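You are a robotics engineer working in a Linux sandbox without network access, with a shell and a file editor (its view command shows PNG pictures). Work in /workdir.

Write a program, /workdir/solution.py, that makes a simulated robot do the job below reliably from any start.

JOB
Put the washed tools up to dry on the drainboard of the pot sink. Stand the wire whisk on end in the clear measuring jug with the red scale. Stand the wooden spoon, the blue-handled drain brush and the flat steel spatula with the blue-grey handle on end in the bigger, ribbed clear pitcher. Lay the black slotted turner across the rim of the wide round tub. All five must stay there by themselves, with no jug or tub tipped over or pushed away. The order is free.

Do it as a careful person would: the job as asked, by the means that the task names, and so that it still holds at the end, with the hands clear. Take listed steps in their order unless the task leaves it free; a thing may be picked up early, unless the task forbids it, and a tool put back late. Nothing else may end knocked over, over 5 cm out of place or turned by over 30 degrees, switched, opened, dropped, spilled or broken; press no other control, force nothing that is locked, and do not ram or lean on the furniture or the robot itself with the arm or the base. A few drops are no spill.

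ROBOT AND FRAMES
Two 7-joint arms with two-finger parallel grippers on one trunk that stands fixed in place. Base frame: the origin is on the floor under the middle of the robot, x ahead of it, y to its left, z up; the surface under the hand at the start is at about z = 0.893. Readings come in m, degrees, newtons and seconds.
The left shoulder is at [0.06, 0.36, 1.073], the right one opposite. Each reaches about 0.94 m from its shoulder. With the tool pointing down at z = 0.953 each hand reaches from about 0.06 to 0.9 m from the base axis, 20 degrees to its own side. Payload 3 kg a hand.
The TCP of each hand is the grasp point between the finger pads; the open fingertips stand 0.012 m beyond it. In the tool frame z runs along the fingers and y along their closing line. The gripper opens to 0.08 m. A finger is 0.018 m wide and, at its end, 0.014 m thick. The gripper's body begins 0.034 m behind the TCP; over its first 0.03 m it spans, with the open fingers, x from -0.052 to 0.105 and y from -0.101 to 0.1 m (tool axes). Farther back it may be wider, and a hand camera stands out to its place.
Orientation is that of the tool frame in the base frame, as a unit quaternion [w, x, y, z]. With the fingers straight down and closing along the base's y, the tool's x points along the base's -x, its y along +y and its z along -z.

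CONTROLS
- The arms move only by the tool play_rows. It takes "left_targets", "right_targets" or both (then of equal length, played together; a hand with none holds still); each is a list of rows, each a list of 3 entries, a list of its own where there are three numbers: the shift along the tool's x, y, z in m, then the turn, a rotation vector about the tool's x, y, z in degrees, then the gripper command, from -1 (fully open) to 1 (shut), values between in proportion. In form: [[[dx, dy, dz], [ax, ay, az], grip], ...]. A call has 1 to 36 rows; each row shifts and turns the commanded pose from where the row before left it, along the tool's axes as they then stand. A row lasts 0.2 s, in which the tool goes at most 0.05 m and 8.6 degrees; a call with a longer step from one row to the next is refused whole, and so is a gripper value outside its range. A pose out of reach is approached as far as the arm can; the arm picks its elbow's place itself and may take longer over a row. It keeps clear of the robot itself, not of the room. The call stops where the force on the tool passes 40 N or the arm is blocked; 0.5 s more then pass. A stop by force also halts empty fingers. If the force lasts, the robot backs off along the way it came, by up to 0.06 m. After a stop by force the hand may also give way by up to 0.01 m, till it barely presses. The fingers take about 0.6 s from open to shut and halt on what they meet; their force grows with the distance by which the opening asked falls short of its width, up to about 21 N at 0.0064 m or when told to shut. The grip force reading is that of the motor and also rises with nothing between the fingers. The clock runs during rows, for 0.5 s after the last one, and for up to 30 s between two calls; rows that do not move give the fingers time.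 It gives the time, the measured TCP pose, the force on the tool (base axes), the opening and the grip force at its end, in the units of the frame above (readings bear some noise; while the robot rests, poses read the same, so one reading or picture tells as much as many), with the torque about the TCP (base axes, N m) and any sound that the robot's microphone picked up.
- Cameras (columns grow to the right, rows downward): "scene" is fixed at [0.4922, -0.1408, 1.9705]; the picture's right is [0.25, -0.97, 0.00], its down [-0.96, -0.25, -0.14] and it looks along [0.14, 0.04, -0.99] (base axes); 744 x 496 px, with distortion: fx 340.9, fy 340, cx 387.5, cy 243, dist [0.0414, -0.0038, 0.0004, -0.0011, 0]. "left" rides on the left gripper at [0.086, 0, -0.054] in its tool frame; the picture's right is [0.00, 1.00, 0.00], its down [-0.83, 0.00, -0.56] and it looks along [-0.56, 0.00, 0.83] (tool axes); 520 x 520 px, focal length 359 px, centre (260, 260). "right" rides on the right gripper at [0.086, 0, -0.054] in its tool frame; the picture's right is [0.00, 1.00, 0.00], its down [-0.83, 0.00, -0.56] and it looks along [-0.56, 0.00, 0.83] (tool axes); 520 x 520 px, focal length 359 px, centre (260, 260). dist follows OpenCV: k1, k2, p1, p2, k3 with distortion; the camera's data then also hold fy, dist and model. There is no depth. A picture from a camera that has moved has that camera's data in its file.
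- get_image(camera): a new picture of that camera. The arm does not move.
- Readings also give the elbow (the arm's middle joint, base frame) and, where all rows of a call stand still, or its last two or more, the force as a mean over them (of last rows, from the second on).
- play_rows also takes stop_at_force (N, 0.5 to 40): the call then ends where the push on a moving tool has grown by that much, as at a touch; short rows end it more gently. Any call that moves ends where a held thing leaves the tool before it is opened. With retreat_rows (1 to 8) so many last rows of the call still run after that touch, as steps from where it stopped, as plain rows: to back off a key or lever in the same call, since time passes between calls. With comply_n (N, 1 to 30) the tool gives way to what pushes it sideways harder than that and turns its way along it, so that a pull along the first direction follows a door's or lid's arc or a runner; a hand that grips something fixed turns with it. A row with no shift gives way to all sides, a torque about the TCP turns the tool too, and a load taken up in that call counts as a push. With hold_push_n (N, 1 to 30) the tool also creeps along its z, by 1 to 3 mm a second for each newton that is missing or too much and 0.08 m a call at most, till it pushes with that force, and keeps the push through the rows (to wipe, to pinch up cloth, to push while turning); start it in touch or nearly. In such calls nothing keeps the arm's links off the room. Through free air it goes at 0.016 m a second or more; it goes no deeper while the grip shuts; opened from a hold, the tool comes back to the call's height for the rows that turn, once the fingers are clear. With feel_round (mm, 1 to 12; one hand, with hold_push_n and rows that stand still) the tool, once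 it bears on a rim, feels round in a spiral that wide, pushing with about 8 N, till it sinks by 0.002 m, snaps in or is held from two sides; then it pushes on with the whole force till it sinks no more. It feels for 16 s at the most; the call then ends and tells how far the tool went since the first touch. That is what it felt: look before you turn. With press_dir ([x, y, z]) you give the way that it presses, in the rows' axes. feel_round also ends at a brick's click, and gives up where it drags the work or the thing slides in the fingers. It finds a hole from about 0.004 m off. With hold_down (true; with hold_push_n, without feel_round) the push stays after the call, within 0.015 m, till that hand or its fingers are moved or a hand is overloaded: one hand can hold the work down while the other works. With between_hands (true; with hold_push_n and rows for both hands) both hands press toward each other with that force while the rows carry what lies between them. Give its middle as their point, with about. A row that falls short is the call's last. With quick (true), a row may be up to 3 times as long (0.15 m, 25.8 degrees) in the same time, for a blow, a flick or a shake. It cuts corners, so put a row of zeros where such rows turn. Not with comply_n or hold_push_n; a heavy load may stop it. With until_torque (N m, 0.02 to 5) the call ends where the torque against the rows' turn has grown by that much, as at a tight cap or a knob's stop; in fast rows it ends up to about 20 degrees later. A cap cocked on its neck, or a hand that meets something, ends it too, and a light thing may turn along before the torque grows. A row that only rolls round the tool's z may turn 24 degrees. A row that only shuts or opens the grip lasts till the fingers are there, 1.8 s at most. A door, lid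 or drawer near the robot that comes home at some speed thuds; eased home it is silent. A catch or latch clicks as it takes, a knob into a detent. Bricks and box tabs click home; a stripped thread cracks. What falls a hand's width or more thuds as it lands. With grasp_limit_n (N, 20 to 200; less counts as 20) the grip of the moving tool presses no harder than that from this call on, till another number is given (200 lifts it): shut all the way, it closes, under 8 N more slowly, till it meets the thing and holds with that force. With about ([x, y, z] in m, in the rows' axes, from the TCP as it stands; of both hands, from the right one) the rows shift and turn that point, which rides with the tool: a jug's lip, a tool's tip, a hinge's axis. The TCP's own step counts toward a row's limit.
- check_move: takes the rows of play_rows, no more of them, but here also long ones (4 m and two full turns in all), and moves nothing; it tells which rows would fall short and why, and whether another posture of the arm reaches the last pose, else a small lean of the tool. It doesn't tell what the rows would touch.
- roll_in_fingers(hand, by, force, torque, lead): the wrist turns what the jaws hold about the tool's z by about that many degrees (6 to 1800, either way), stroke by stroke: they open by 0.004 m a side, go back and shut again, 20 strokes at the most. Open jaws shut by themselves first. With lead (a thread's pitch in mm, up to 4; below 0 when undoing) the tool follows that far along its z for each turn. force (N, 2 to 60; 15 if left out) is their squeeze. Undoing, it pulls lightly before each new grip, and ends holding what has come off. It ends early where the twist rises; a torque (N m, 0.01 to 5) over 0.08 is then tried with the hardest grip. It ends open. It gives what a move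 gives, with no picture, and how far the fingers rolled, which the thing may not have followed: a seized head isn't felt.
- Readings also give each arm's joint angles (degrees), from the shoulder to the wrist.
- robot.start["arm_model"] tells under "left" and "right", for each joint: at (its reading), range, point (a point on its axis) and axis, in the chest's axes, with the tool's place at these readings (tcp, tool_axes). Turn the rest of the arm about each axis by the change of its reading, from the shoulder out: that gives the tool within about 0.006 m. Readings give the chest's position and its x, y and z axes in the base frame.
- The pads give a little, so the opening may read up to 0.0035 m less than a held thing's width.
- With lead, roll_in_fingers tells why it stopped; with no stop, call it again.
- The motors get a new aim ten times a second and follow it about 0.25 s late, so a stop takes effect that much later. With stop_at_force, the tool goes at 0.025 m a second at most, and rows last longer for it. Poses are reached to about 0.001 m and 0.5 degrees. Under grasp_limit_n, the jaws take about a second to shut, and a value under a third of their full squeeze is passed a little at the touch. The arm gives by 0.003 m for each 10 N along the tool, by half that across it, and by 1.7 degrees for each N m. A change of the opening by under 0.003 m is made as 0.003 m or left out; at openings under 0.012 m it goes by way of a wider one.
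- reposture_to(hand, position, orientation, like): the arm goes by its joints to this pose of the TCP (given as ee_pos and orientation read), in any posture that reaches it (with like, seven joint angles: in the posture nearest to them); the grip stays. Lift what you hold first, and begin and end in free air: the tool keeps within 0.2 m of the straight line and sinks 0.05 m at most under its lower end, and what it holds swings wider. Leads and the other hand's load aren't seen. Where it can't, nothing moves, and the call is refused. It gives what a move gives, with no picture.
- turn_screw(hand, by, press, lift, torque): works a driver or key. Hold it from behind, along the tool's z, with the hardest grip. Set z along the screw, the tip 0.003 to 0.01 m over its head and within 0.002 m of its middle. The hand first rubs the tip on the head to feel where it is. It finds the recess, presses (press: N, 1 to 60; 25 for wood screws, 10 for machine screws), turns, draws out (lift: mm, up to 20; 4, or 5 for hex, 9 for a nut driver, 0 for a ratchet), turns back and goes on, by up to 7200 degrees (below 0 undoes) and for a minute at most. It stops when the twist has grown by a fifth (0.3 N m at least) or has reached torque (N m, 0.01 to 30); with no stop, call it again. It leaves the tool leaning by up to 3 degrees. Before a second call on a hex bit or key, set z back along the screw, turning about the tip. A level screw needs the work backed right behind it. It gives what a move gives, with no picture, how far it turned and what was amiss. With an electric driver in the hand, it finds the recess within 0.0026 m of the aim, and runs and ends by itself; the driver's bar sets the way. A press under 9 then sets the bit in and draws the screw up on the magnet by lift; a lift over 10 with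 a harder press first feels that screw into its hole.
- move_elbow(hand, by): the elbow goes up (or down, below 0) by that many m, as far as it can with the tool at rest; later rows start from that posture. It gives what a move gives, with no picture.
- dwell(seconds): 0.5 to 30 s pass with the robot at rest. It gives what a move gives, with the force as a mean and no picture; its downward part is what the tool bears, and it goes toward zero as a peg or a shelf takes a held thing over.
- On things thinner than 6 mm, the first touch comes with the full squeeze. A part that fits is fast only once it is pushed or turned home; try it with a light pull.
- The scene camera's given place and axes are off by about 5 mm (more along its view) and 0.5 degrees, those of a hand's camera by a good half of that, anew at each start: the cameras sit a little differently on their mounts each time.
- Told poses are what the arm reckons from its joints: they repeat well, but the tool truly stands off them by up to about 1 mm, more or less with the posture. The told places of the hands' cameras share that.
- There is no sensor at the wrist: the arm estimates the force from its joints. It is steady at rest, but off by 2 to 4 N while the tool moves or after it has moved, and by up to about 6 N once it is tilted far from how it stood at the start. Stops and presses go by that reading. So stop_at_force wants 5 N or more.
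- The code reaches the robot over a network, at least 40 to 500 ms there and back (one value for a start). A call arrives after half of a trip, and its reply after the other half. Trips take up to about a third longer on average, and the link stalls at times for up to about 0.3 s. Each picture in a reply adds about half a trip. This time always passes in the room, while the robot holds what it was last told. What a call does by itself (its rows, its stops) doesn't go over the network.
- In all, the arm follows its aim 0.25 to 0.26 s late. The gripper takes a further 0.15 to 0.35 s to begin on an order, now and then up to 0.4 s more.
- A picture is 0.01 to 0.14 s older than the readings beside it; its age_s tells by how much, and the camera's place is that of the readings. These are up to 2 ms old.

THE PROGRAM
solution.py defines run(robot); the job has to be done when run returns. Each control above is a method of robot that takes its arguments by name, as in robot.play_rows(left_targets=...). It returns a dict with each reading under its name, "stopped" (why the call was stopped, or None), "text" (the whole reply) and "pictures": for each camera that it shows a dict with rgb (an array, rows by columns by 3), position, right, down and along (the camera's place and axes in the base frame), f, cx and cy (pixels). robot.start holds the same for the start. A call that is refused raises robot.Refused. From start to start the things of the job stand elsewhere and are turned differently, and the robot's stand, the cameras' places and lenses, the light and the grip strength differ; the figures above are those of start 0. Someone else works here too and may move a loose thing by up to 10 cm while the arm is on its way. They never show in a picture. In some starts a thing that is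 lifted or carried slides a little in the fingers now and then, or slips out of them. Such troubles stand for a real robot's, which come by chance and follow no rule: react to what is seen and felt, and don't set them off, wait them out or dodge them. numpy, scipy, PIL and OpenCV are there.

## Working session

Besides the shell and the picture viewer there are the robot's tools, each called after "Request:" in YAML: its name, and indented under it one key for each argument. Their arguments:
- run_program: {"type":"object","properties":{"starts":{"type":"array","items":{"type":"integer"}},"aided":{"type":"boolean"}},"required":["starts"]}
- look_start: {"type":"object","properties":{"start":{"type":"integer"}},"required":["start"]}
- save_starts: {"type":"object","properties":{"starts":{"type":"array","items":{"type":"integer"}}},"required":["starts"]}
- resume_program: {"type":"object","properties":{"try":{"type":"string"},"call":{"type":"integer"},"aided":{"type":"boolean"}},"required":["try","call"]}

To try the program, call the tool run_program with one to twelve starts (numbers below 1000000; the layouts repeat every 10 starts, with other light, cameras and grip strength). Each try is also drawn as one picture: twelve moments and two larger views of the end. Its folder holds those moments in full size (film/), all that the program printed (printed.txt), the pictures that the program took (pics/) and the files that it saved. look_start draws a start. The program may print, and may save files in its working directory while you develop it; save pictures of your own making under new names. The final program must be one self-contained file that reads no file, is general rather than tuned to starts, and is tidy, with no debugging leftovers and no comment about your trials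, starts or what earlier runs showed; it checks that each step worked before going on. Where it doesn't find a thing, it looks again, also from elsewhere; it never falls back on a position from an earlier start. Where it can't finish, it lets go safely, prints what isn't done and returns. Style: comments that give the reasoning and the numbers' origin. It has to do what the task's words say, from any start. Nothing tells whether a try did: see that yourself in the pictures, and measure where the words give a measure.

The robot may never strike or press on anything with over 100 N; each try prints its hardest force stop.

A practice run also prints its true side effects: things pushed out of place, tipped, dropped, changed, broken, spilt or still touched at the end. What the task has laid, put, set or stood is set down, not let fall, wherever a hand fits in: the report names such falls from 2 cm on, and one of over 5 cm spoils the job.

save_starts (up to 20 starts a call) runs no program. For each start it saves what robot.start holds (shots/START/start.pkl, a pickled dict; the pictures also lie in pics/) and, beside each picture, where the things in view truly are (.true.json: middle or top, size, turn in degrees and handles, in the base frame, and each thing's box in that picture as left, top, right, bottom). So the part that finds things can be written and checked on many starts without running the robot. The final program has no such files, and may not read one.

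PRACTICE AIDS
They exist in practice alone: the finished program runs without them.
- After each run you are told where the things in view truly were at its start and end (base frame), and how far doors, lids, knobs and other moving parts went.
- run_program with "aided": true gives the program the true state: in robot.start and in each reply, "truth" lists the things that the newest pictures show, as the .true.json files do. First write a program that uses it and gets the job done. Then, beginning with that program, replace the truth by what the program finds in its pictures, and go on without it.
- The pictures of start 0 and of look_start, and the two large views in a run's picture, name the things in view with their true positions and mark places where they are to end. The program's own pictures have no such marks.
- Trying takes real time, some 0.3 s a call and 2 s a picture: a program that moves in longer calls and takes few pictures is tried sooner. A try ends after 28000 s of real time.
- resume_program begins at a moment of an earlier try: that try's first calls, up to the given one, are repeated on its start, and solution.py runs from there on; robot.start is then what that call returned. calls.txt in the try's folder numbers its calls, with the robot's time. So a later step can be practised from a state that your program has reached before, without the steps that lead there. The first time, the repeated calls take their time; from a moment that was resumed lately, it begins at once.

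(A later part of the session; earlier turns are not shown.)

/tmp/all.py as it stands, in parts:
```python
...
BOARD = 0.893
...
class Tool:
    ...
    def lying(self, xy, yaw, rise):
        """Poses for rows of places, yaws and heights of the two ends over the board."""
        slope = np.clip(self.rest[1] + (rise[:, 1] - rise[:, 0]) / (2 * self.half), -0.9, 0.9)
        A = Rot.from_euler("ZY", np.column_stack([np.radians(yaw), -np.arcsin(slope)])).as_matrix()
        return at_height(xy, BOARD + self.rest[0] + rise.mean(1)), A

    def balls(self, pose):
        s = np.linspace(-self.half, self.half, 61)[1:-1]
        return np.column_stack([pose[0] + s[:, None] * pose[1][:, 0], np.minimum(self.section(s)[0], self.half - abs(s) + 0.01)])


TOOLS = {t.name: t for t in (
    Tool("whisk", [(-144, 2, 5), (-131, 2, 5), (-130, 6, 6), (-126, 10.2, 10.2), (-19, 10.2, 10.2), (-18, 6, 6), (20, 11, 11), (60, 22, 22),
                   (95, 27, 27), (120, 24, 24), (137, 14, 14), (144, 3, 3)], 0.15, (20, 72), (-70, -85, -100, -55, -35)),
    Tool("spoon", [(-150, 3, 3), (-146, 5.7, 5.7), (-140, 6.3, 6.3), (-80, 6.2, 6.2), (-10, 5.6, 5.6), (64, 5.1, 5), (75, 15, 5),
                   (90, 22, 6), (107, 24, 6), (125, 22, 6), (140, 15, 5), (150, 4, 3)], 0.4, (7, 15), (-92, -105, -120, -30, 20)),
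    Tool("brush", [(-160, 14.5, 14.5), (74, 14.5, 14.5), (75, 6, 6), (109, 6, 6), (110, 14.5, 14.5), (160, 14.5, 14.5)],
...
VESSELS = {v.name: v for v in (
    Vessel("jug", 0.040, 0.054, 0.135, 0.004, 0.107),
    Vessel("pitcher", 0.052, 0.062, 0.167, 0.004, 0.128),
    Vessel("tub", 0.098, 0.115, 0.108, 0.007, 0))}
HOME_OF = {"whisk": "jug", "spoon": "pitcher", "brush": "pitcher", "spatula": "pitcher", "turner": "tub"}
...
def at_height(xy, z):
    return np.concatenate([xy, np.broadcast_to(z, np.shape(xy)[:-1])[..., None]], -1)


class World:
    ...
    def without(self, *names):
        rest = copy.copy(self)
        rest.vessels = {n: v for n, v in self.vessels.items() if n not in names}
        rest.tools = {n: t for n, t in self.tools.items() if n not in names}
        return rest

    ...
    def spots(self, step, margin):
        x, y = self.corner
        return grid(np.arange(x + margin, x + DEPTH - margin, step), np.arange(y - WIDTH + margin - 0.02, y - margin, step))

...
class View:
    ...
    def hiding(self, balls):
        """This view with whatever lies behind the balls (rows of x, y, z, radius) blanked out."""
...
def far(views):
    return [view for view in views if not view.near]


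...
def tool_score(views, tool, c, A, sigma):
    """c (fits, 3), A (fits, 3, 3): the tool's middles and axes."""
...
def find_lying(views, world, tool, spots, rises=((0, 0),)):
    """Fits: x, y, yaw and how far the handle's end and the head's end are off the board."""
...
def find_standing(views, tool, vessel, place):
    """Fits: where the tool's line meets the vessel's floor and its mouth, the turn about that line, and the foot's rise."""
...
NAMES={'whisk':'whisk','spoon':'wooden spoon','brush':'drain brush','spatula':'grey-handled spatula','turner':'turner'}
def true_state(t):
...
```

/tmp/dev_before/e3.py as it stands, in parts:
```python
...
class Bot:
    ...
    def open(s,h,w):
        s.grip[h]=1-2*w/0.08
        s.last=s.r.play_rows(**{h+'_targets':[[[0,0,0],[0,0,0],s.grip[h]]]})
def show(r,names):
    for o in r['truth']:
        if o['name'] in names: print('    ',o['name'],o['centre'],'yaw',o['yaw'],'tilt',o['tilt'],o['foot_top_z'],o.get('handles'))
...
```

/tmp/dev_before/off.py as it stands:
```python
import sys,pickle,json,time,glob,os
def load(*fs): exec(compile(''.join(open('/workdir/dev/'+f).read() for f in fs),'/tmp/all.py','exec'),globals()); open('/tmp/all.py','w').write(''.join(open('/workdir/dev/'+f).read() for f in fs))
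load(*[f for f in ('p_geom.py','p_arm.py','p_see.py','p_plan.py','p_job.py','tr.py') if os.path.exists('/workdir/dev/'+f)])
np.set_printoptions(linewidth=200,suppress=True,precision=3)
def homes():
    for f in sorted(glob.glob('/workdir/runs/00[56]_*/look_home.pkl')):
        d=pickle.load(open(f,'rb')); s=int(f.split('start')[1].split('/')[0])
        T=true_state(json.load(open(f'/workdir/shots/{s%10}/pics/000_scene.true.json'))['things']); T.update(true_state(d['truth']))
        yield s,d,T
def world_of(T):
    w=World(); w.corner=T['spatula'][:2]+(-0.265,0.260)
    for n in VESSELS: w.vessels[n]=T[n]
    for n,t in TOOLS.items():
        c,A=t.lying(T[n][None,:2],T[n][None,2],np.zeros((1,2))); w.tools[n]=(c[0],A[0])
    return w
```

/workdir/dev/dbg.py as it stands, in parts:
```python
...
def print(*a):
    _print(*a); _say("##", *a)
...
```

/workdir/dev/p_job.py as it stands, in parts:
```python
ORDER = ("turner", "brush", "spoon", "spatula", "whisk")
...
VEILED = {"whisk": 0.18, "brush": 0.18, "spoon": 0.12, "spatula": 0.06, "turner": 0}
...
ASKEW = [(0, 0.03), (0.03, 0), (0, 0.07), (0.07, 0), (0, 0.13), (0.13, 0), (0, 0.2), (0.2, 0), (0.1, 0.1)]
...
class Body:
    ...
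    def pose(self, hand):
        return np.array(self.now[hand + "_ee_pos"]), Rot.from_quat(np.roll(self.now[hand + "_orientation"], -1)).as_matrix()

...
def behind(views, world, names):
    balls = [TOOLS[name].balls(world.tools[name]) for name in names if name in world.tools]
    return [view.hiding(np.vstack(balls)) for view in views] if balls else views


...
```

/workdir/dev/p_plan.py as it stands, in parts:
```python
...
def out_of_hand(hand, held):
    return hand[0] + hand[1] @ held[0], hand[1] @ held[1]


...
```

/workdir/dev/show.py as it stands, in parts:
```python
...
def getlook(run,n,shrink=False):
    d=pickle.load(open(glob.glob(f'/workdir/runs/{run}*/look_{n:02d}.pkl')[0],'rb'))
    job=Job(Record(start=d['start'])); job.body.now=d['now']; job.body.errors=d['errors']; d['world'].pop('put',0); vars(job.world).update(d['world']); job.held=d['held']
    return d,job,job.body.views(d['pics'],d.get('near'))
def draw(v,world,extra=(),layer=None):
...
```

```bash
cd /workdir; cat dev/show.py; echo ----; cat dev/rand.py; python3 -c "import black" ; python3 -c "import pyflakes"; python3 -c "import pycodestyle"; python3 -c "import numpy as np; print(np.reshape([], (-1,2,19)).shape, np.__version__)"; df -h /workdir | tail -1
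```

```text
exec(open('/workdir/dev/off.py').read())
def getlook(run,n,shrink=False):
    d=pickle.load(open(glob.glob(f'/workdir/runs/{run}*/look_{n:02d}.pkl')[0],'rb'))
    job=Job(Record(start=d['start'])); job.body.now=d['now']; job.body.errors=d['errors']; d['world'].pop('put',0); vars(job.world).update(d['world']); job.held=d['held']
    return d,job,job.body.views(d['pics'],d.get('near'))
def draw(v,world,extra=(),layer=None):
    im=v.pic['rgb'][...,::-1].copy()
    if layer: im=cv2.cvtColor((v.maps[layer]*255).astype(np.uint8),cv2.COLOR_GRAY2BGR)
    im[v.free==0]=(im[v.free==0]*0.6+np.array([0,50,0])).astype(np.uint8)
    for n,(c,A) in [*world.tools.items(),*extra]:
        t=TOOLS[n]; ac=unit(np.cross(A[:,0],c-v.place)); s,w,th=t.outline.T; h=np.hypot(w*(ac@A[:,1]),th*(ac@A[:,2]))
        for k in (-1,1):
            for u in v.project(c+s[:,None]*A[:,0]+k*h[:,None]*ac):
                if abs(u).max()<2000: cv2.circle(im,(int(round(u[0])),int(round(u[1]))),1,(0,0,255),-1)
    for n,p in world.vessels.items():
        V=VESSELS[n]
        for r,z in ((V.rim,V.height),(V.base,0.004)):
            for u in v.project(at_height(p[:2],BOARD)+ring(r,z,np.arange(0,360,20.))):
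                if abs(u).max()<2000: cv2.circle(im,(int(round(u[0])),int(round(u[1]))),1,(255,255,0),-1)
    return cv2.copyMakeBorder(im,0,520-im.shape[0],0,0,0)
if __name__=='__main__' and 'show.py' in sys.argv[0]:
    rows=[]
    for a in sys.argv[1:]:
        run,n,*layer=a.split(':'); d,job,V=getlook(run,int(n)); extra=[]
        if job.held is not None:
            h=[h for h in HANDS if d['now'][h+'_gripper_force']>5]
            nm=[n for n in ORDER if n not in job.world.tools]
            if h and nm: extra=[(nm[0],out_of_hand(job.body.pose(h[0]),job.held))]
        rows.append(np.hstack([draw(v,job.world,extra,*layer) for v in V]))
    cv2.imwrite('/tmp/m.png',np.vstack(rows))
----
import sys
exec(open('/workdir/dev/show.py').read())
cv2.setNumThreads(1)
NOM={'whisk':(0.38,-0.21,0),'turner':(0.42,-0.07,0),'spatula':(0.467,0.04,180),'brush':(0.42,0.14,0),'spoon':(0.42,0.23,0),'jug':(0.65,-0.2,0),'pitcher':(0.77,-0.06,-90),'tub':(0.73,0.15,0)}
def put(w,n,x):
    if n in VESSELS: w.vessels[n]=np.array(x,float)
    else: c,A=TOOLS[n].lying(np.array([x[:2]]),np.array([x[2]]),np.zeros((1,2))); w.tools[n]=(c[0],A[0])
def free(w,n):
    if n in VESSELS:
        v=VESSELS[n]; x=w.vessels[n]; pts=np.vstack([at_height(x[:2],BOARD)+ring(r,z,np.arange(0,360,15.)) for r,z in ((v.base,0.01),(v.rim,0.1),(v.base/2,0.01))]+[at_height(x[:2],BOARD+0.07)+bearing(x[2])*v.handle])
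    else: c,A=w.tools[n]; pts=c+TOOLS[n].skin@A.T
    return w.without(n).gap(pts).min()>0.012 and pts[:,1].min()>w.corner[1]-WIDTH+0.005 and pts[:,0].min()>w.corner[0] and pts[:,1].max()<w.corner[1]
def layout(seed):
    r=np.random.default_rng(seed); o=np.array([r.choice([0,0.05,0.1]),r.choice([-0.05,0,0.05]),0]); w=World(); w.corner=o[:2]+(0.202,0.30)
    for n,x in NOM.items(): put(w,n,o+x)
    for n in r.permutation(list(NOM)):
        if r.random()<0.5: continue
        for _ in range(50):
            d=np.array([*r.uniform(-1,1,2)*(r.choice([0.06,0.15])),r.uniform(-180,180)]) if n in VESSELS else np.array([*r.uniform(-.06,.06,2),r.uniform(-20,20)+180*(r.random()<0.5)])
            put(w,n,o+NOM[n]+d)
            if free(w,n): break
            put(w,n,o+NOM[n])
    return w,o,r
def slide(w,name,r):
    v=VESSELS[HOME_OF[name]]; place=w.vessels[v.name]; c,A=w.tools[name]; t=TOOLS[name]
    k=(BOARD+v.height-c[2])/A[2,0]; mouth=c+k*A[:,0]; out=unit(at_height(mouth[:2]-place[:2],0))
    foot=at_height(place[:2],BOARD+v.floor)-out*(v.base-{'spoon':0.006,'spatula':0.008,'whisk':0.02}[name]); down=unit(foot-mouth)
    flat=unit(np.cross(down,np.cross(Z,out))); B=np.stack([down,np.cross(flat,down),flat],-1); old=w.tools[name]; w.tools[name]=(foot-t.half*down,B)
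    if w.without(name,v.name).gap(TOOLS[name].balls(w.tools[name])[:,:3]).min()<0.004: w.tools[name]=old
def simulate(seed,verbose=False):
    d,job,V=getlook('012_start58',5); job.body.can_follow=lambda h,p: True
    job.world,o,r=layout(seed); w=job.world; line=[]; t0=time.time()
    for _ in range(14):
        todo=[n for n in ORDER if not w.is_put(n)]
        if not todo: break
        plan=job.next_plan(); tool=plan and plan.tool
        if plan is None: line.append('STUCK '+','.join(todo)); break
        line.append(f"{tool.name[:4]}-{plan.hand[0]}{'-ASIDE' if plan.aside is not None else ''} {plan.cost:.0f}")
        w.tools[tool.name]=out_of_hand(plan.carry.lean,plan.grasp.held)
        if plan.aside is None and tool.name in ('spatula','whisk','spoon') and (tool.name!='spoon' or r.random()<0.5): slide(w,tool.name,r)
    else: line.append('LOOP')
    print(seed,o[:2],' | '.join(line),f'{time.time()-t0:.0f}s',flush=True)
    return job
if 'rand.py' in sys.argv[0]:
    for seed in map(int,sys.argv[1:]): simulate(seed)
(0, 2, 19) 2.3.5
/dev/vda        252G  5.9G   76G   8% /Traceback (most recent call last):
  File "<string>", line 1, in <module>
    import black
ModuleNotFoundError: No module named 'black'
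Traceback (most recent call last):
  File "<string>", line 1, in <module>
    import pyflakes
ModuleNotFoundError: No module named 'pyflakes'
Traceback (most recent call last):
  File "<string>", line 1, in <module>
    import pycodestyle
ModuleNotFoundError: No module named 'pycodestyle'
```

```bash
cd /workdir; cat dev/off.py; cat > /tmp/fs.py <<'E'
import sys,re
exec(open('/workdir/dev/show.py').read())
cv2.setNumThreads(1)
for run in sys.argv[1:]:
    out=[]
    for f in sorted(glob.glob(f'/workdir/runs/{run}/look_*.pkl')):
        n=int(f[-6:-4]); d=pickle.load(open(f,'rb'))
        if d['near'] is not None or n==1: continue
        d,job,V=getlook(run,n); w=job.world; put=w.put
        if 'brush' not in put: continue
        for name in ('spoon','spatula','whisk'):
            if name in w.tools and name not in put:
                c,A=w.tools[name]; clear=behind(V,w,set(w.tools)-{name}); v=VESSELS[HOME_OF[name]]
                a=tool_score(clear,TOOLS[name],c[None],A[None],1.0)[0]; b=find_standing(V,TOOLS[name],v,w.vessels[v.name]).score+VEILED[name]
                out.append((name,a,b))
    print(run,*[f"{n}: "+' '.join(f'{a:.2f}/{b:.2f}' for m,a,b in out if m==n)+' |' for n in ('spoon','spatula','whisk')],flush=True)
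E
export OMP_NUM_THREADS=1 OPENBLAS_NUM_THREADS=1
(python3 /tmp/fs.py $(cd runs; ls -d 015*) > /tmp/fs1.txt 2>&1 &) ; python3 /tmp/fs.py $(cd runs; ls -d 013*) > /tmp/fs2.txt 2>&1; sleep 20; cat /tmp/fs1.txt /tmp/fs2.txt
```

```text
import sys,pickle,json,time,glob,os
def load(*fs): exec(compile(''.join(open('/workdir/dev/'+f).read() for f in fs),'/tmp/all.py','exec'),globals()); open('/tmp/all.py','w').write(''.join(open('/workdir/dev/'+f).read() for f in fs))
load(*[f for f in ('p_geom.py','p_arm.py','p_see.py','p_plan.py','p_job.py','tr.py') if os.path.exists('/workdir/dev/'+f)])
np.set_printoptions(linewidth=200,suppress=True,precision=3)
def homes():
    for f in sorted(glob.glob('/workdir/runs/00[56]_*/look_home.pkl')):
        d=pickle.load(open(f,'rb')); s=int(f.split('start')[1].split('/')[0])
        T=true_state(json.load(open(f'/workdir/shots/{s%10}/pics/000_scene.true.json'))['things']); T.update(true_state(d['truth']))
        yield s,d,T
def world_of(T):
    w=World(); w.corner=T['spatula'][:2]+(-0.265,0.260)
    for n in VESSELS: w.vessels[n]=T[n]
    for n,t in TOOLS.items():
        c,A=t.lying(T[n][None,:2],T[n][None,2],np.zeros((1,2))); w.tools[n]=(c[0],A[0])
    return w
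015_start80 spoon: 0.80/0.36 | spatula: 0.64/0.37 0.64/0.38 | whisk: 0.61/0.33 0.60/0.36 0.61/0.34 |
015_start81 spoon: 0.72/0.38 | spatula: 0.65/0.42 0.65/0.42 0.65/0.39 | whisk: 0.63/0.34 0.62/0.35 0.61/0.33 0.60/0.34 0.62/0.37 |
015_start82 spoon: 0.74/0.35 | spatula: 0.59/0.39 0.60/0.43 | whisk: 0.59/0.32 0.60/0.35 0.61/0.36 |
015_start83 spoon: 0.80/0.40 | spatula: 0.66/0.43 0.65/0.42 | whisk: 0.58/0.30 0.59/0.31 0.59/0.31 0.59/0.31 0.59/0.32 |
015_start84 spoon: 0.74/0.29 | spatula: 0.61/0.37 0.60/0.35 | whisk: 0.57/0.32 0.55/0.31 0.55/0.32 0.55/0.31 |
015_start85 spoon: 0.74/0.35 | spatula: 0.64/0.40 0.64/0.39 | whisk: 0.56/0.34 0.59/0.33 0.59/0.34 |
015_start86 spoon: 0.78/0.36 | spatula: 0.65/0.42 0.65/0.36 | whisk: 0.52/0.32 0.52/0.34 0.55/0.31 |
015_start87 spoon: 0.78/0.39 | spatula: 0.68/0.61 0.68/0.58 | whisk: 0.61/0.34 0.60/0.33 0.59/0.35 |
015_start88 spoon: 0.77/0.38 | spatula: 0.68/0.51 0.68/0.51 | whisk: 0.49/0.34 0.50/0.33 0.49/0.36 |
015_start89 spoon: 0.73/0.35 | spatula: 0.58/0.43 0.58/0.44 | whisk: 0.58/0.36 0.58/0.35 0.43/0.36 0.42/0.36 |
013_start60 spoon: 0.80/0.39 | spatula: 0.68/0.42 0.67/0.43 | whisk: 0.60/0.37 0.60/0.37 0.60/0.37 |
013_start61 spoon: 0.74/0.37 | spatula: 0.68/0.39 0.67/0.29 | whisk: 0.65/0.33 0.65/0.33 0.63/0.33 |
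013_start62 spoon: 0.76/0.32 | spatula: 0.65/0.37 0.65/0.30 | whisk: 0.60/0.34 0.60/0.36 0.60/0.33 |
013_start63 spoon: 0.81/0.37 | spatula: 0.68/0.36 | whisk: 0.59/0.33 0.60/0.35 0.60/0.35 |
013_start64 spoon: 0.76/0.33 | spatula: 0.69/0.36 0.69/0.35 | whisk: 0.57/0.35 0.57/0.34 0.57/0.34 |
013_start65 spoon: 0.78/0.35 | spatula: 0.68/0.40 0.68/0.42 | whisk: 0.60/0.32 0.59/0.34 0.60/0.32 |
013_start66 spoon: 0.79/0.35 | spatula: 0.66/0.36 0.66/0.36 | whisk: 0.56/0.34 0.53/0.34 0.57/0.34 |
013_start67 spoon: 0.76/0.33 | spatula: 0.65/0.43 0.65/0.39 | whisk: 0.54/0.32 0.56/0.36 0.55/0.37 |
013_start68 spoon: 0.74/0.31 | spatula: 0.62/0.36 0.62/0.31 | whisk: 0.47/0.33 0.49/0.33 0.47/0.32 |
013_start69 spoon: 0.75/0.35 | spatula: 0.66/0.45 0.66/0.42 | whisk: 0.56/0.33 0.56/0.35 0.57/0.33 |
```

```bash
cd /workdir; export OMP_NUM_THREADS=1 OPENBLAS_NUM_THREADS=1; python3 dev/show.py 015_start89:18 015_start89:19 015_start89:20; grep -n "whisk" runs/015_start89/log.txt | cut -c1-230 | head -30; python3 - <<'E'
import pickle
for n in (1,17,18,19,20,21):
    d=pickle.load(open(f'/workdir/runs/015_start89/look_{n:02d}.pkl','rb'))
    print(n,[(o['centre'],o['yaw']) for o in d['truth'] if o['name']=='whisk'], d['world']['tools'].get('whisk',[None])[0], d['now']['right_ee_pos'], d['now']['right_opening'])
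E
```

```text
9:  whisk 0.00/0.58 True True put=False c [ 0.38  -0.21   0.913] lean 94 to -180 err [ 0.  0. -7.]
17:  whisk 0.00/0.58 True True put=False c [ 0.381 -0.21   0.913] lean 94 to -180 err [ 1.  0. -7.]
21:  same: turner 0.50/0.50, tub 0.44/0.44, jug 0.80/0.82, pitcher 0.54/0.54, brush 0.57/0.57, spatula 0.67/0.67, spoon 0.68/0.69, whisk 0.59/0.60
25:  same: tub 0.42/0.42, jug 0.86/0.87, pitcher 0.60/0.61, brush 0.49/0.49, spatula 0.47/0.47, spoon 0.45/0.51, whisk 0.62/0.62
29:  same: tub 0.41/0.43, jug 0.87/0.87, pitcher 0.59/0.60, brush 0.52/0.52, spatula 0.47/0.47, spoon 0.44/0.50, whisk 0.63/0.63
33:  same: tub 0.41/0.41, jug 0.84/0.85, pitcher 0.53/0.53, brush 0.63/0.63, spoon 0.74/0.74, spatula 0.58/0.58, turner 0.57/0.60, whisk 0.57/0.57
35:  same: brush 0.59/0.60, tub 0.40/0.40, jug 0.85/0.86, pitcher 0.57/0.57, spatula 0.58/0.58, spoon 0.61/0.62, whisk 0.63/0.63
39:  same: tub 0.38/0.39, jug 0.64/0.64, pitcher 0.61/0.63, spatula 0.55/0.56, spoon 0.67/0.67, whisk 0.52/0.53
43:  same: tub 0.40/0.41, jug 0.70/0.70, pitcher 0.57/0.58, spatula 0.61/0.63, spoon 0.66/0.66, whisk 0.47/0.47
48:  same: tub 0.42/0.43, jug 0.84/0.84, pitcher 0.53/0.57, spoon 0.73/0.73, spatula 0.58/0.58, turner 0.60/0.60, whisk 0.58/0.58
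50:  same: spoon 0.75/0.76, tub 0.40/0.40, jug 0.81/0.82, pitcher 0.49/0.52, spatula 0.60/0.61, whisk 0.57/0.58
54:  same: tub 0.44/0.44, jug 0.81/0.82, pitcher 0.52/0.58, spatula 0.56/0.57, whisk 0.53/0.54
58:  same: tub 0.44/0.44, jug 0.67/0.67, pitcher 0.51/0.56, spatula 0.55/0.57, whisk 0.48/0.51
64:  same: tub 0.42/0.43, jug 0.85/0.86, pitcher 0.53/0.55, brush 0.72/0.72, spatula 0.58/0.58, whisk 0.58/0.58
66:  same: spatula 0.45/0.47, tub 0.40/0.40, jug 0.62/0.64, pitcher 0.50/0.55, whisk 0.51/0.52
69:  whisk 0.47/0.61 True True put=False c [ 0.252 -0.122  1.032] lean 45 to -70 err [-128.   88.  112.]
75:  same: tub 0.43/0.44, jug 0.79/0.80, pitcher 0.44/0.52, whisk 0.82/0.53
79:  plan whisk right aside=None total 2.3 grasp 0.0 open 0.050 held [-70.  -0.   0.] cost 2.0 head -12 tip 0 entry [0. 0.] foot [-15.   3.] lean 22 to -12 z 1.1120 checks 30/0
80:## Taking the whisk with the right hand.
81:  same: tub 0.41/0.41, jug 0.86/0.86, pitcher 0.56/0.61, brush 0.61/0.63, spoon 0.71/0.72, whisk 0.61/0.58
84:  same: whisk 0.56/0.53, tub 0.42/0.43, jug 0.82/0.82, pitcher 0.49/0.54
86:  plan whisk left aside=None total 3.1 grasp 0.0 open 0.050 held [-70.  -0.   0.] cost 1.8 head 18 tip 0 entry [0. 0.] foot [-15.  -5.] lean 22 to 18 z 1.1120 checks 35/0
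87:## Taking the whisk with the left hand.
88:  same: tub 0.43/0.43, jug 0.86/0.86, pitcher 0.56/0.60, brush 0.63/0.63, spoon 0.73/0.73, spatula 0.49/0.49, turner 0.61/0.57, whisk 0.60/0.58
90:  whisk 0.25/0.59 True True put=False c [ 0.381 -0.209  0.913] lean 94 to -180 err [ 1.  1. -7.]
92:  plan whisk left aside=None total 3.8 grasp 0.0 open 0.050 held [-70.  -0.  -0.] cost 2.9 head -72 tip 0 entry [ 0. -0.] foot [-1. 16.] lean 22 to -87 z 1.1120 checks 37/0
95:  same: whisk 0.54/0.54, tub 0.39/0.40, jug 0.87/0.88, pitcher 0.58/0.59
105:  whisk 0.46/0.56 True True put=True c [ 0.626 -0.223  1.032] lean 29 to -64 err [ -0. -12.   5.]
1 [([0.38, -0.21, 0.92], 0.0)] None [0.4895, -0.4661, 1.3963] 0.0799
17 [([0.38, -0.21, 0.92], 0.0)] [ 0.25157476 -0.1220784   1.03201394] [0.4895, -0.4659, 1.396] 0.0556
18 [([0.38, -0.21, 0.92], 0.0)] [ 0.25157476 -0.1220784   1.03201394] [0.2685, -0.1687, 1.1307] 0.0505
19 [([0.38, -0.21, 0.92], 0.0)] [ 0.25157476 -0.1220784   1.03201394] [0.4893, -0.466, 1.3965] 0.0508
20 [([0.38, -0.21, 0.92], 0.0)] [ 0.25157476 -0.1220784   1.03201394] [0.4896, -0.4655, 1.3965] 0.0508
21 [([0.38, -0.21, 0.92], 0.0)] [ 0.38078741 -0.20946497  0.91300758] [0.4895, -0.4655, 1.3965] 0.0508
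```

View /tmp/m.png

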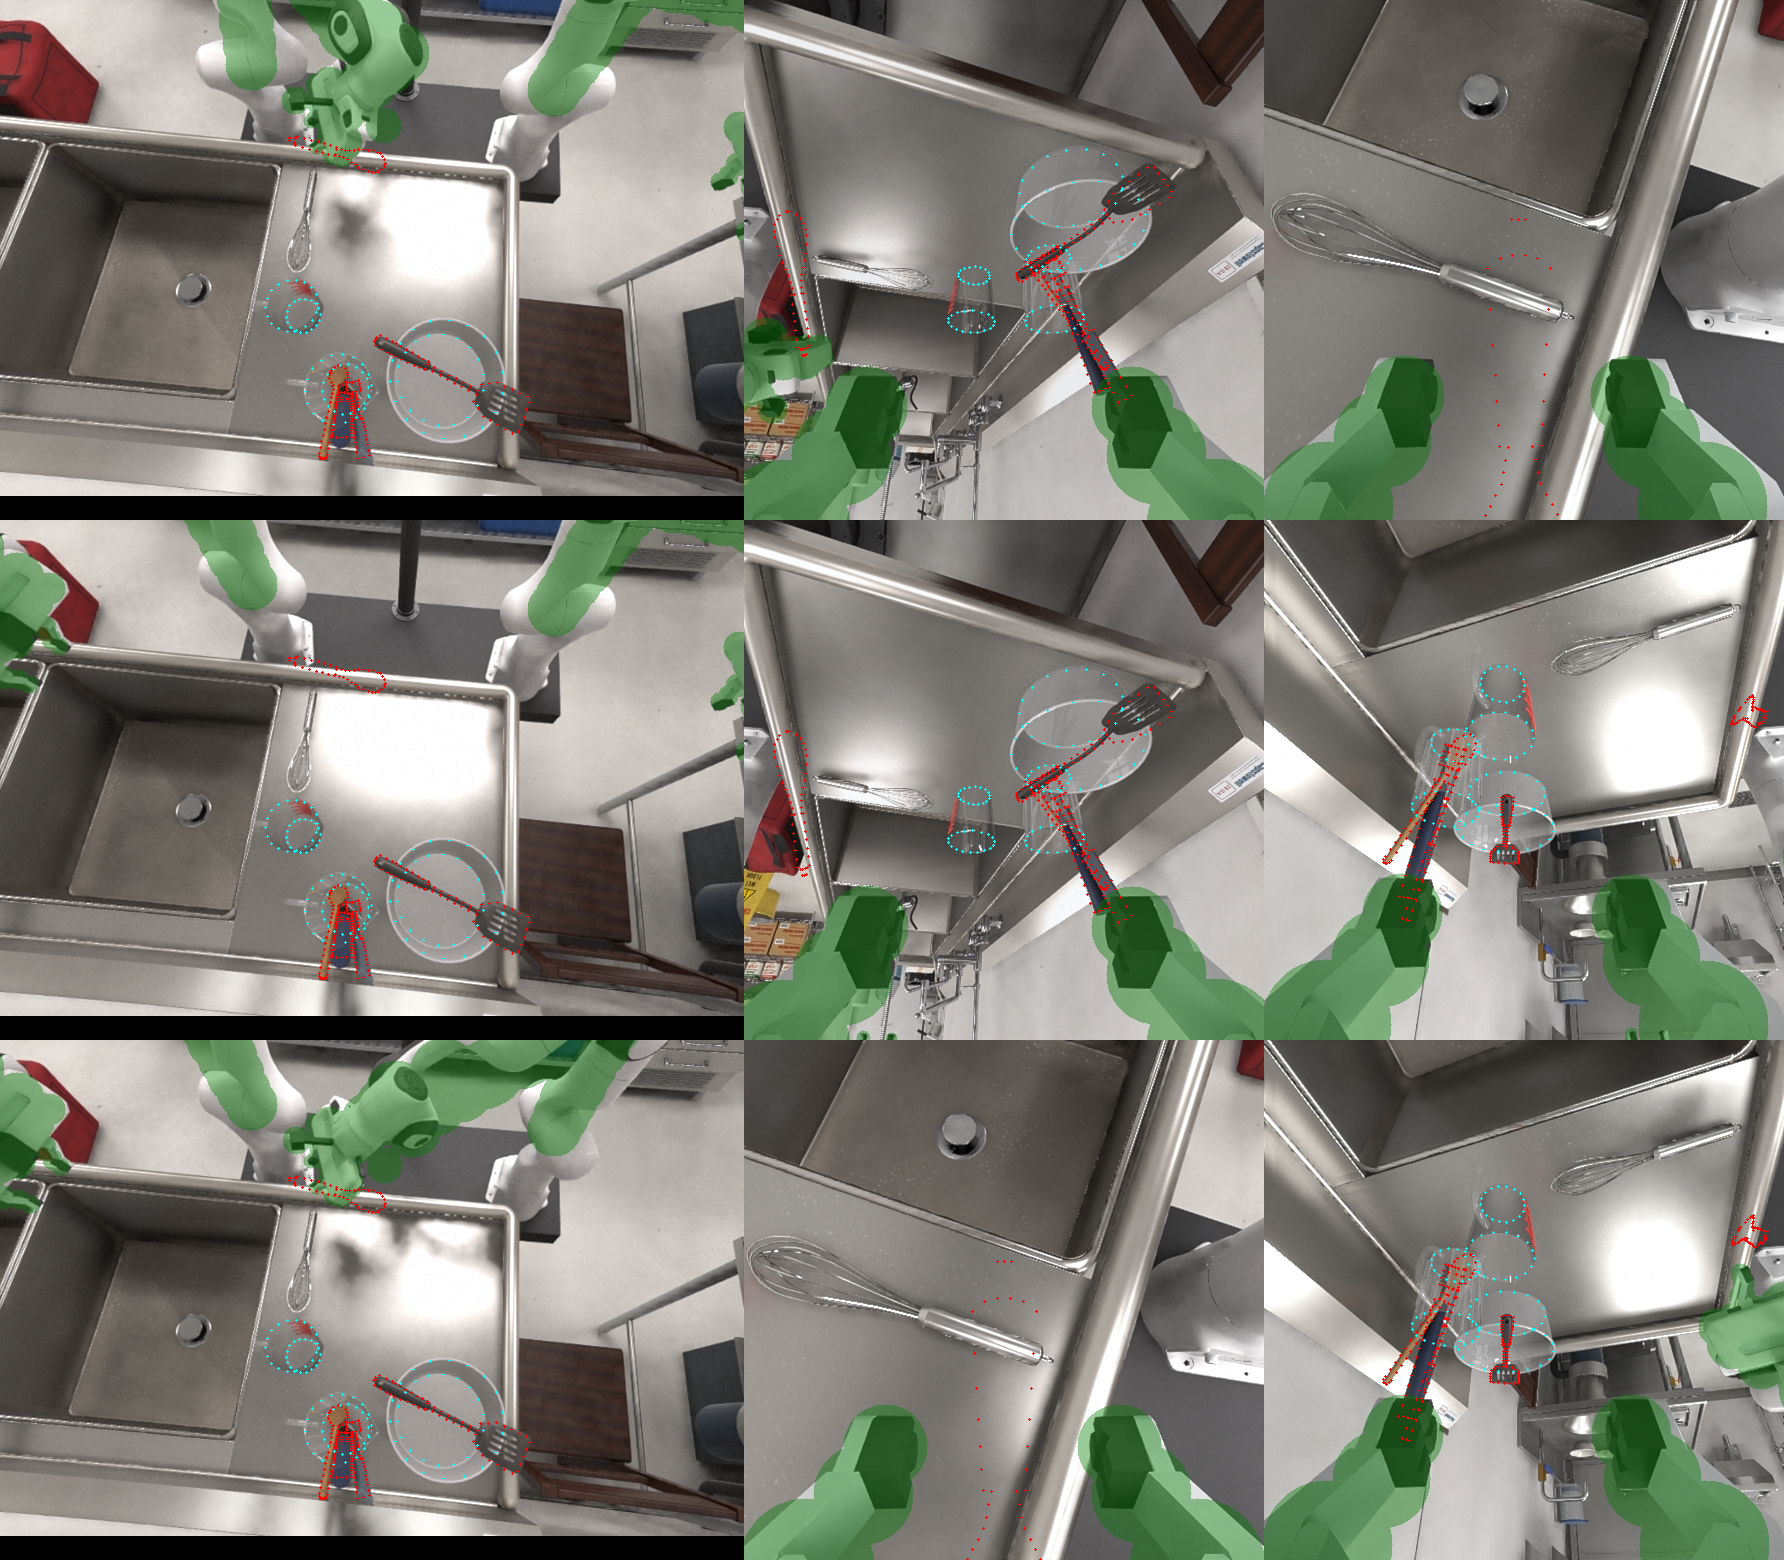

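```bash
cd /workdir; cp -r dev /tmp/dev_bak2; cat > dev/false.py <<'E'
# margins of true against false fits on saved looks:  python3 dev/false.py out.pkl tools step runs...
import sys,re
exec(open('/workdir/dev/show.py').read())
cv2.setNumThreads(1)
names=sys.argv[2].split(','); step=int(sys.argv[3]); res=[]
def dist(name,a,b): return np.linalg.norm(TOOLS[name].balls(a)[:,:3]-TOOLS[name].balls(b)[:,:3],axis=1).max()
k=0
for run in sys.argv[4:]:
    for f in sorted(glob.glob(f'/workdir/runs/{run}/look_*.pkl')):
        n=int(f[-6:-4]); k+=1
        if n==1 or k%step: continue
        d,job,V=getlook(run,n); w=job.world; T={o['name']:o for o in d['truth']}; TS=true_state(d['truth'])
        V=far(V)
        if job.held is not None:
            nm=[x for x in ORDER if x not in w.tools]; 
            if nm and d['near']: V=[v.hiding(TOOLS[nm[0]].balls(out_of_hand(job.body.pose(d['near']),job.held))) for v in V]
        for name in names:
            if name not in w.tools or name not in TS or T[NAMES[name]]['centre'][2]>0.925: continue
            t=TOOLS[name]; (c,),(A,)=t.lying(TS[name][None,:2],TS[name][None,2],np.zeros((1,2)))
            if dist(name,(c,A),w.tools[name])>0.02: continue
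            true=w.tools[name]; clear=behind(V,w,set(w.tools)-{name})
            if 'without_rails' in globals(): clear=without_rails(clear,w)
            a=tool_score(clear,t,true[0][None],true[1][None],1.0)[0]
            # the best fit once the tool itself is blanked out
            blank=[v.hiding(t.balls(true)) for v in clear]; rest=w.without(name); spots=w.spots(0.006,0.015)
            fl=find_lying(blank,rest,t,spots); ak=find_lying(blank,rest,t,spots,ASKEW)
            res.append((run,n,name,len(V),a,fl.score,ak.score-0.04,fl.pose,ak.pose))
    pickle.dump(res,open(sys.argv[1],'wb'))
E
cat > /tmp/fr.py <<'E'
import pickle,sys,numpy as np
np.set_printoptions(precision=2,suppress=True)
R=sum((pickle.load(open(f,'rb')) for f in sys.argv[1:]),[])
for name in sorted({r[2] for r in R}):
  for nv in (2,3):
    S=[r for r in R if r[2]==name and r[3]==nv]
    if not S: continue
    a=np.array([r[4:7] for r in S])
    print(name,nv,len(S),'true',np.percentile(a[:,0],[0,5,50]),'flat',np.percentile(a[:,1],[50,95,100]),'askew',np.percentile(a[:,2],[50,95,100]),'min margin',(a[:,0]-a[:,1:].max(1)).min().round(2))
  for r in sorted([r for r in R if r[2]==name],key=lambda r:r[4]-max(r[5:7]))[:4]: print('    ',r[0],r[1],r[3],np.array(r[4:7]),r[7][0],r[8][0],r[8][1][:,0])
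E
export OMP_NUM_THREADS=1 OPENBLAS_NUM_THREADS=1
(time python3 dev/false.py /tmp/f1.pkl whisk,spatula,turner,spoon,brush 3 $(cd runs; ls -d 015*)) > /tmp/f1.txt 2>&1 &
time python3 dev/false.py /tmp/f2.pkl whisk,spatula,turner,spoon,brush 3 $(cd runs; ls -d 013*); wait; cat /tmp/f1.txt; python3 /tmp/fr.py /tmp/f1.pkl /tmp/f2.pkl
```

```text
real	3m51.948s
user	3m48.504s
sys	0m0.746s
brush 2 34 true [0.41 0.45 0.59] flat [0.09 0.1  0.11] askew [0.14 0.2  0.26] min margin 0.27
brush 3 3 true [0.71 0.71 0.73] flat [0.06 0.06 0.06] askew [0.07 0.08 0.09] min margin 0.62
     015_start87 7 2 [0.41 0.1  0.14] [ 0.74 -0.3   0.91] [0.49 0.28 0.95] [-0.95 -0.3  -0.06]
     013_start66 3 2 [0.48 0.09 0.19] [0.65 0.25 0.91] [0.67 0.3  0.96] [ 1.    0.03 -0.05]
     015_start84 3 2 [0.42 0.07 0.1 ] [0.83 0.31 0.91] [0.54 0.3  0.94] [-0.87 -0.49 -0.06]
     015_start89 3 2 [0.49 0.07 0.15] [ 0.58 -0.31  0.91] [0.56 0.25 1.  ] [ 0.99  0.09 -0.06]
spatula 2 65 true [0.24 0.44 0.65] flat [0.12 0.21 0.26] askew [0.23 0.32 0.35] min margin 0.07
spatula 3 24 true [0.58 0.59 0.65] flat [0.11 0.17 0.49] askew [0.13 0.18 0.54] min margin 0.06
     015_start82 7 3 [0.59 0.49 0.54] [0.53 0.09 0.9 ] [0.53 0.08 0.92] [ 1.   -0.03  0.02]
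     013_start69 4 2 [0.32 0.1  0.24] [0.54 0.09 0.9 ] [0.65 0.3  0.96] [ 0.8   0.49 -0.34]
     013_start63 2 2 [0.24 0.12 0.13] [ 0.59 -0.36  0.9 ] [ 0.28 -0.06  1.02] [ 0.1   0.99 -0.09]
     015_start86 4 2 [0.44 0.14 0.29] [0.46 0.11 0.9 ] [0.44 0.25 0.96] [-0.93  0.18 -0.32]
spoon 2 49 true [0.45 0.48 0.66] flat [0.16 0.23 0.28] askew [0.19 0.27 0.3 ] min margin 0.2
spoon 3 16 true [0.72 0.73 0.76] flat [0.15 0.19 0.21] askew [0.13 0.19 0.2 ] min margin 0.56
     015_start89 3 2 [0.45 0.21 0.25] [0.37 0.24 0.9 ] [0.36 0.18 0.94] [ 0.87 -0.43  0.26]
     013_start61 6 2 [0.51 0.11 0.28] [0.52 0.17 0.9 ] [0.53 0.33 0.92] [ 1.   -0.04 -0.04]
     013_start65 6 2 [0.5  0.13 0.27] [0.36 0.24 0.9 ] [0.49 0.24 0.94] [-0.99  0.13 -0.11]
     015_start81 3 2 [0.48 0.1  0.22] [0.38 0.28 0.9 ] [0.44 0.17 1.01] [ 1.    0.08 -0.  ]
turner 2 3 true [0.5 0.5 0.5] flat [0.23 0.23 0.23] askew [0.33 0.35 0.35] min margin 0.18
     013_start67 4 2 [0.5  0.18 0.33] [ 0.87 -0.44  0.9 ] [ 0.31 -0.3   1.04] [ 0.07 -0.83  0.56]
     013_start63 2 2 [0.5  0.23 0.27] [ 0.7  -0.35  0.9 ] [ 0.29 -0.19  0.94] [0.12 0.97 0.22]
     013_start68 2 2 [0.61 0.23 0.35] [0.62 0.26 0.9 ] [0.21 0.28 0.92] [-0.14  0.99 -0.09]
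whisk 2 98 true [0.3  0.38 0.55] flat [0.38 0.47 0.5 ] askew [0.37 0.44 0.63] min margin -0.15
whisk 3 29 true [0.47 0.49 0.59] flat [0.31 0.39 0.4 ] askew [0.3  0.36 0.42] min margin 0.11
     015_start89 15 2 [0.47 0.36 0.63] [ 0.4  -0.3   0.91] [ 0.25 -0.12  1.03] [-0.26  0.66 -0.7 ]
     015_start88 15 2 [0.3  0.36 0.42] [ 0.8  -0.4   0.91] [ 0.84 -0.33  0.97] [-0.05 -0.97  0.25]
     013_start65 18 2 [0.39 0.46 0.4 ] [ 0.81 -0.42  0.91] [ 0.8  -0.4   0.92] [ 0.07 -1.    0.05]
     013_start61 18 2 [0.39 0.45 0.35] [ 0.81 -0.38  0.91] [ 0.24 -0.19  1.03] [-0.08 -0.98  0.16]
real	4m1.040s
user	7m46.404s
sys	0m1.489s
```

```bash
cd /workdir; export OMP_NUM_THREADS=1 OPENBLAS_NUM_THREADS=1; grep -h -B3 "Something has been moved" runs/01[1-5]*/log.txt | grep "True True" | cut -c1-110; cat > /tmp/fv.py <<'E'
import sys
exec(open('/workdir/dev/show.py').read())
R=sum((pickle.load(open(f,'rb')) for f in sys.argv[1:]),[])
S=sorted([r for r in R if r[2]=='whisk'],key=lambda r:-max(r[5:7]))
for r in S[:40]:
    d,job,V=getlook(r[0],r[1]); p=r[7] if r[5]>r[6] else r[8]
    print(r[0],r[1],r[3],np.array(r[4:7]).round(2),(p[0]-at_height(job.world.corner,BOARD)).round(2),p[1][:,0].round(1))
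rows=[]
for r in [S[0],S[2],S[8]]:
    d,job,V=getlook(r[0],r[1]); p=r[7] if r[5]>r[6] else r[8]
    rows.append(np.hstack([draw(v,job.world,[('whisk',p)],l) for v in far(V)[:2] for l in (None,'wire')]))
cv2.imwrite('/tmp/m.png',cv2.resize(np.vstack(rows),None,fx=0.75,fy=0.75,interpolation=cv2.INTER_AREA))
E
python3 /tmp/fv.py /tmp/f1.pkl /tmp/f2.pkl
```

```text
  brush 0.60/0.76 True True put=True c [ 0.805 -0.051  1.056] lean 8 to 17 err [-7. -2. -2.]
  brush 0.54/0.84 True True put=True c [0.803 0.012 1.057] lean 4 to -13 err [ 7. 11. -0.]
  brush 0.69/0.84 True True put=True c [0.801 0.006 1.058] lean 2 to -27 err [5. 5. 1.]
  spoon 0.47/0.76 True True put=True c [ 0.807 -0.019  1.031] lean 27 to 4 err [ 6. -1.  4.]
  spatula 0.33/0.75 True True put=True c [0.812 0.022 1.056] lean 26 to 24 err [ 6. -5. -4.]
  brush 0.52/0.78 True True put=True c [0.804 0.013 1.058] lean 3 to -51 err [ 8. 12.  1.]
  brush 0.59/0.79 True True put=True c [0.805 0.013 1.057] lean 4 to -54 err [ 9. 12. -0.]
  brush 0.32/0.54 True True put=True c [ 0.915 -0.096  1.055] lean 10 to 27 err [ 2. -3. -3.]
  spoon 0.52/0.65 True True put=True c [ 0.915 -0.131  1.043] lean 15 to -18 err [ 2.  5. -0.]
  brush 0.41/0.55 True True put=True c [ 0.918 -0.099  1.055] lean 10 to 36 err [ 5. -6. -3.]
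  whisk 0.03/0.43 True True put=False c [ 0.545 -0.291  0.913] lean 94 to 171 err [-12.  -2.  -1.]
  brush 0.38/0.59 True True put=True c [ 0.919 -0.095  1.056] lean 13 to 73 err [ 11. -13.  -2.]
  turner -0.01/0.37 True True put=False c [ 0.402 -0.15   0.938] lean 78 to -161 err [  8. -27.  35.]
  turner 0.37/0.67 True True put=False c [ 0.389 -0.125  0.903] lean 90 to -174 err [-5. -2.  0.]
  brush 0.55/0.68 True True put=True c [ 0.801 -0.048  1.056] lean 7 to -1 err [-11.  -0.  -2.]
  brush -0.00/0.61 True True put=False c [0.471 0.061 0.908] lean 90 to -178 err [0. 1. 0.]
  brush 0.02/0.53 True True put=False c [0.389 0.092 0.908] lean 90 to -178 err [ 2. -1.  0.]
  turner -0.08/0.60 True True put=False c [ 0.577 -0.091  0.903] lean 90 to 179 err [ 1. -0.  0.]
  whisk 0.47/0.55 True True put=False c [ 0.439 -0.294  0.913] lean 94 to -163 err [ 1. -1. -7.]
  brush 0.01/0.63 True True put=False c [0.554 0.139 0.908] lean 90 to -176 err [-3. -1.  0.]
  spoon -0.01/0.70 True True put=False c [0.387 0.202 0.9  ] lean 91 to 179 err [-1.  0. -1.]
  brush 0.23/0.65 True True put=False c [0.492 0.097 0.908] lean 90 to -179 err [3. 0. 0.]
  spoon -0.01/0.72 True True put=False c [0.448 0.096 0.9  ] lean 91 to 177 err [ 1.  2. -1.]
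  whisk 0.03/0.43 True True put=False c [ 0.537 -0.217  0.913] lean 94 to 172 err [ 2. -5.  3.]
  brush 0.03/0.47 True True put=False c [0.442 0.18  0.908] lean 90 to 177 err [-5. -0.  0.]
  whisk 0.25/0.59 True True put=False c [ 0.381 -0.209  0.913] lean 94 to -180 err [ 1.  1. -7.]
015_start89 15 2 [0.47 0.36 0.63] [ 0.05 -0.43  0.14] [-0.3  0.7 -0.7]
015_start81 6 2 [0.65 0.5  0.36] [ 0.61 -0.72  0.02] [ 0.  -1.   0.1]
015_start89 21 2 [0.54 0.49 0.41] [ 0.6  -0.73  0.02] [-0.1 -1.   0.1]
015_start81 3 2 [0.68 0.49 0.36] [ 0.6  -0.73  0.02] [-0.1 -1.   0.1]
015_start89 3 2 [0.62 0.48 0.42] [ 0.6  -0.73  0.02] [-0.1 -1.   0.1]
013_start65 6 2 [0.56 0.47 0.43] [ 0.61 -0.72  0.02] [ 0.  -1.   0.1]
013_start69 4 2 [0.61 0.47 0.39] [ 0.6  -0.73  0.02] [-0.1 -1.   0.1]
013_start65 3 2 [0.6  0.47 0.41] [ 0.61 -0.73  0.02] [ 0.  -1.   0.1]
013_start63 29 2 [0.5  0.46 0.44] [ 0.68 -0.51  0.02] [-0.  -1.   0.1]
013_start63 14 2 [0.49 0.46 0.41] [ 0.67 -0.54  0.02] [-0.1  1.   0.1]
013_start65 18 2 [0.39 0.46 0.4 ] [ 0.61 -0.72  0.02] [ 0.1 -1.   0.1]
013_start68 17 2 [0.51 0.39 0.46] [ 0.07 -0.43  0.13] [0.2 0.6 0.8]
015_start89 6 2 [0.63 0.45 0.45] [ 0.6  -0.72  0.02] [-0.1 -1.   0.1]
013_start63 11 2 [0.62 0.45 0.41] [ 0.6  -0.71  0.02] [-0.  -1.   0.1]
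013_start63 2 2 [0.62 0.45 0.4 ] [ 0.6  -0.71  0.02] [-0.  -1.   0.1]
013_start61 18 2 [0.39 0.45 0.35] [ 0.61 -0.73  0.02] [ 0.1 -1.   0.1]
013_start64 15 2 [0.61 0.39 0.44] [ 0.02 -0.38  0.13] [-0.3 -0.6 -0.7]
013_start66 3 2 [0.64 0.44 0.39] [ 0.6  -0.73  0.02] [-0.1 -1.   0.1]
013_start66 12 2 [0.45 0.32 0.44] [ 0.03 -0.17  0.13] [-0.4  0.6 -0.7]
015_start85 6 2 [0.6  0.36 0.44] [ 0.05 -0.32  0.08] [0.1 0.9 0.4]
015_start84 3 2 [0.63 0.39 0.44] [ 0.19 -0.21  0.05] [ 1.  -0.1  0.2]
015_start88 18 2 [0.53 0.44 0.37] [ 0.61 -0.72  0.02] [ 0.  -1.   0.1]
013_start69 7 2 [0.45 0.44 0.36] [ 0.61 -0.73  0.02] [ 0.1 -1.   0.1]
015_start88 6 2 [0.62 0.43 0.36] [ 0.61 -0.72  0.02] [ 0.  -1.   0.1]
015_start88 12 2 [0.43 0.37 0.43] [ 0.6  -0.53  0.12] [-0.  -1.   0.2]
015_start83 12 2 [0.53 0.38 0.43] [ 0.06 -0.47  0.13] [ 0.  -0.7 -0.7]
015_start84 12 2 [0.51 0.4  0.43] [ 0.03 -0.45  0.13] [-0.1 -0.9 -0.5]
013_start61 3 2 [0.65 0.42 0.36] [ 0.6  -0.72  0.02] [-0.1 -1.   0.1]
015_start88 3 2 [0.61 0.42 0.37] [ 0.61 -0.72  0.02] [ 0.  -1.   0.1]
015_start88 15 2 [0.3  0.36 0.42] [ 0.64 -0.63  0.07] [-0.1 -1.   0.3]
013_start66 15 3 [0.53 0.28 0.42] [ 0.08 -0.57  0.14] [-0.1  0.7 -0.7]
015_start83 6 2 [0.64 0.41 0.42] [ 0.02 -0.3   0.1 ] [0.2 1.  0. ]
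013_start63 17 2 [0.5  0.36 0.42] [ 0.12 -0.5   0.13] [0.1 1.  0.1]
013_start61 6 2 [0.63 0.42 0.4 ] [ 0.61 -0.72  0.02] [ 0.1 -1.   0.1]
013_start63 23 2 [0.44 0.42 0.4 ] [ 0.67 -0.56  0.02] [-0.2  1.   0.1]
015_start80 15 2 [0.53 0.3  0.41] [ 0.03 -0.2   0.14] [-0.4  0.6 -0.7]
015_start86 16 2 [0.49 0.41 0.38] [ 0.61 -0.73  0.02] [ 0.1 -1.   0.1]
013_start67 4 2 [0.56 0.41 0.35] [ 0.6  -0.73  0.02] [-0.1 -1.   0.1]
013_start68 2 2 [0.57 0.41 0.31] [ 0.61 -0.72  0.02] [ 0.1 -1.   0.1]
015_start87 4 2 [0.67 0.41 0.36] [ 0.61 -0.72  0.02] [ 0.  -1.   0.1]
```

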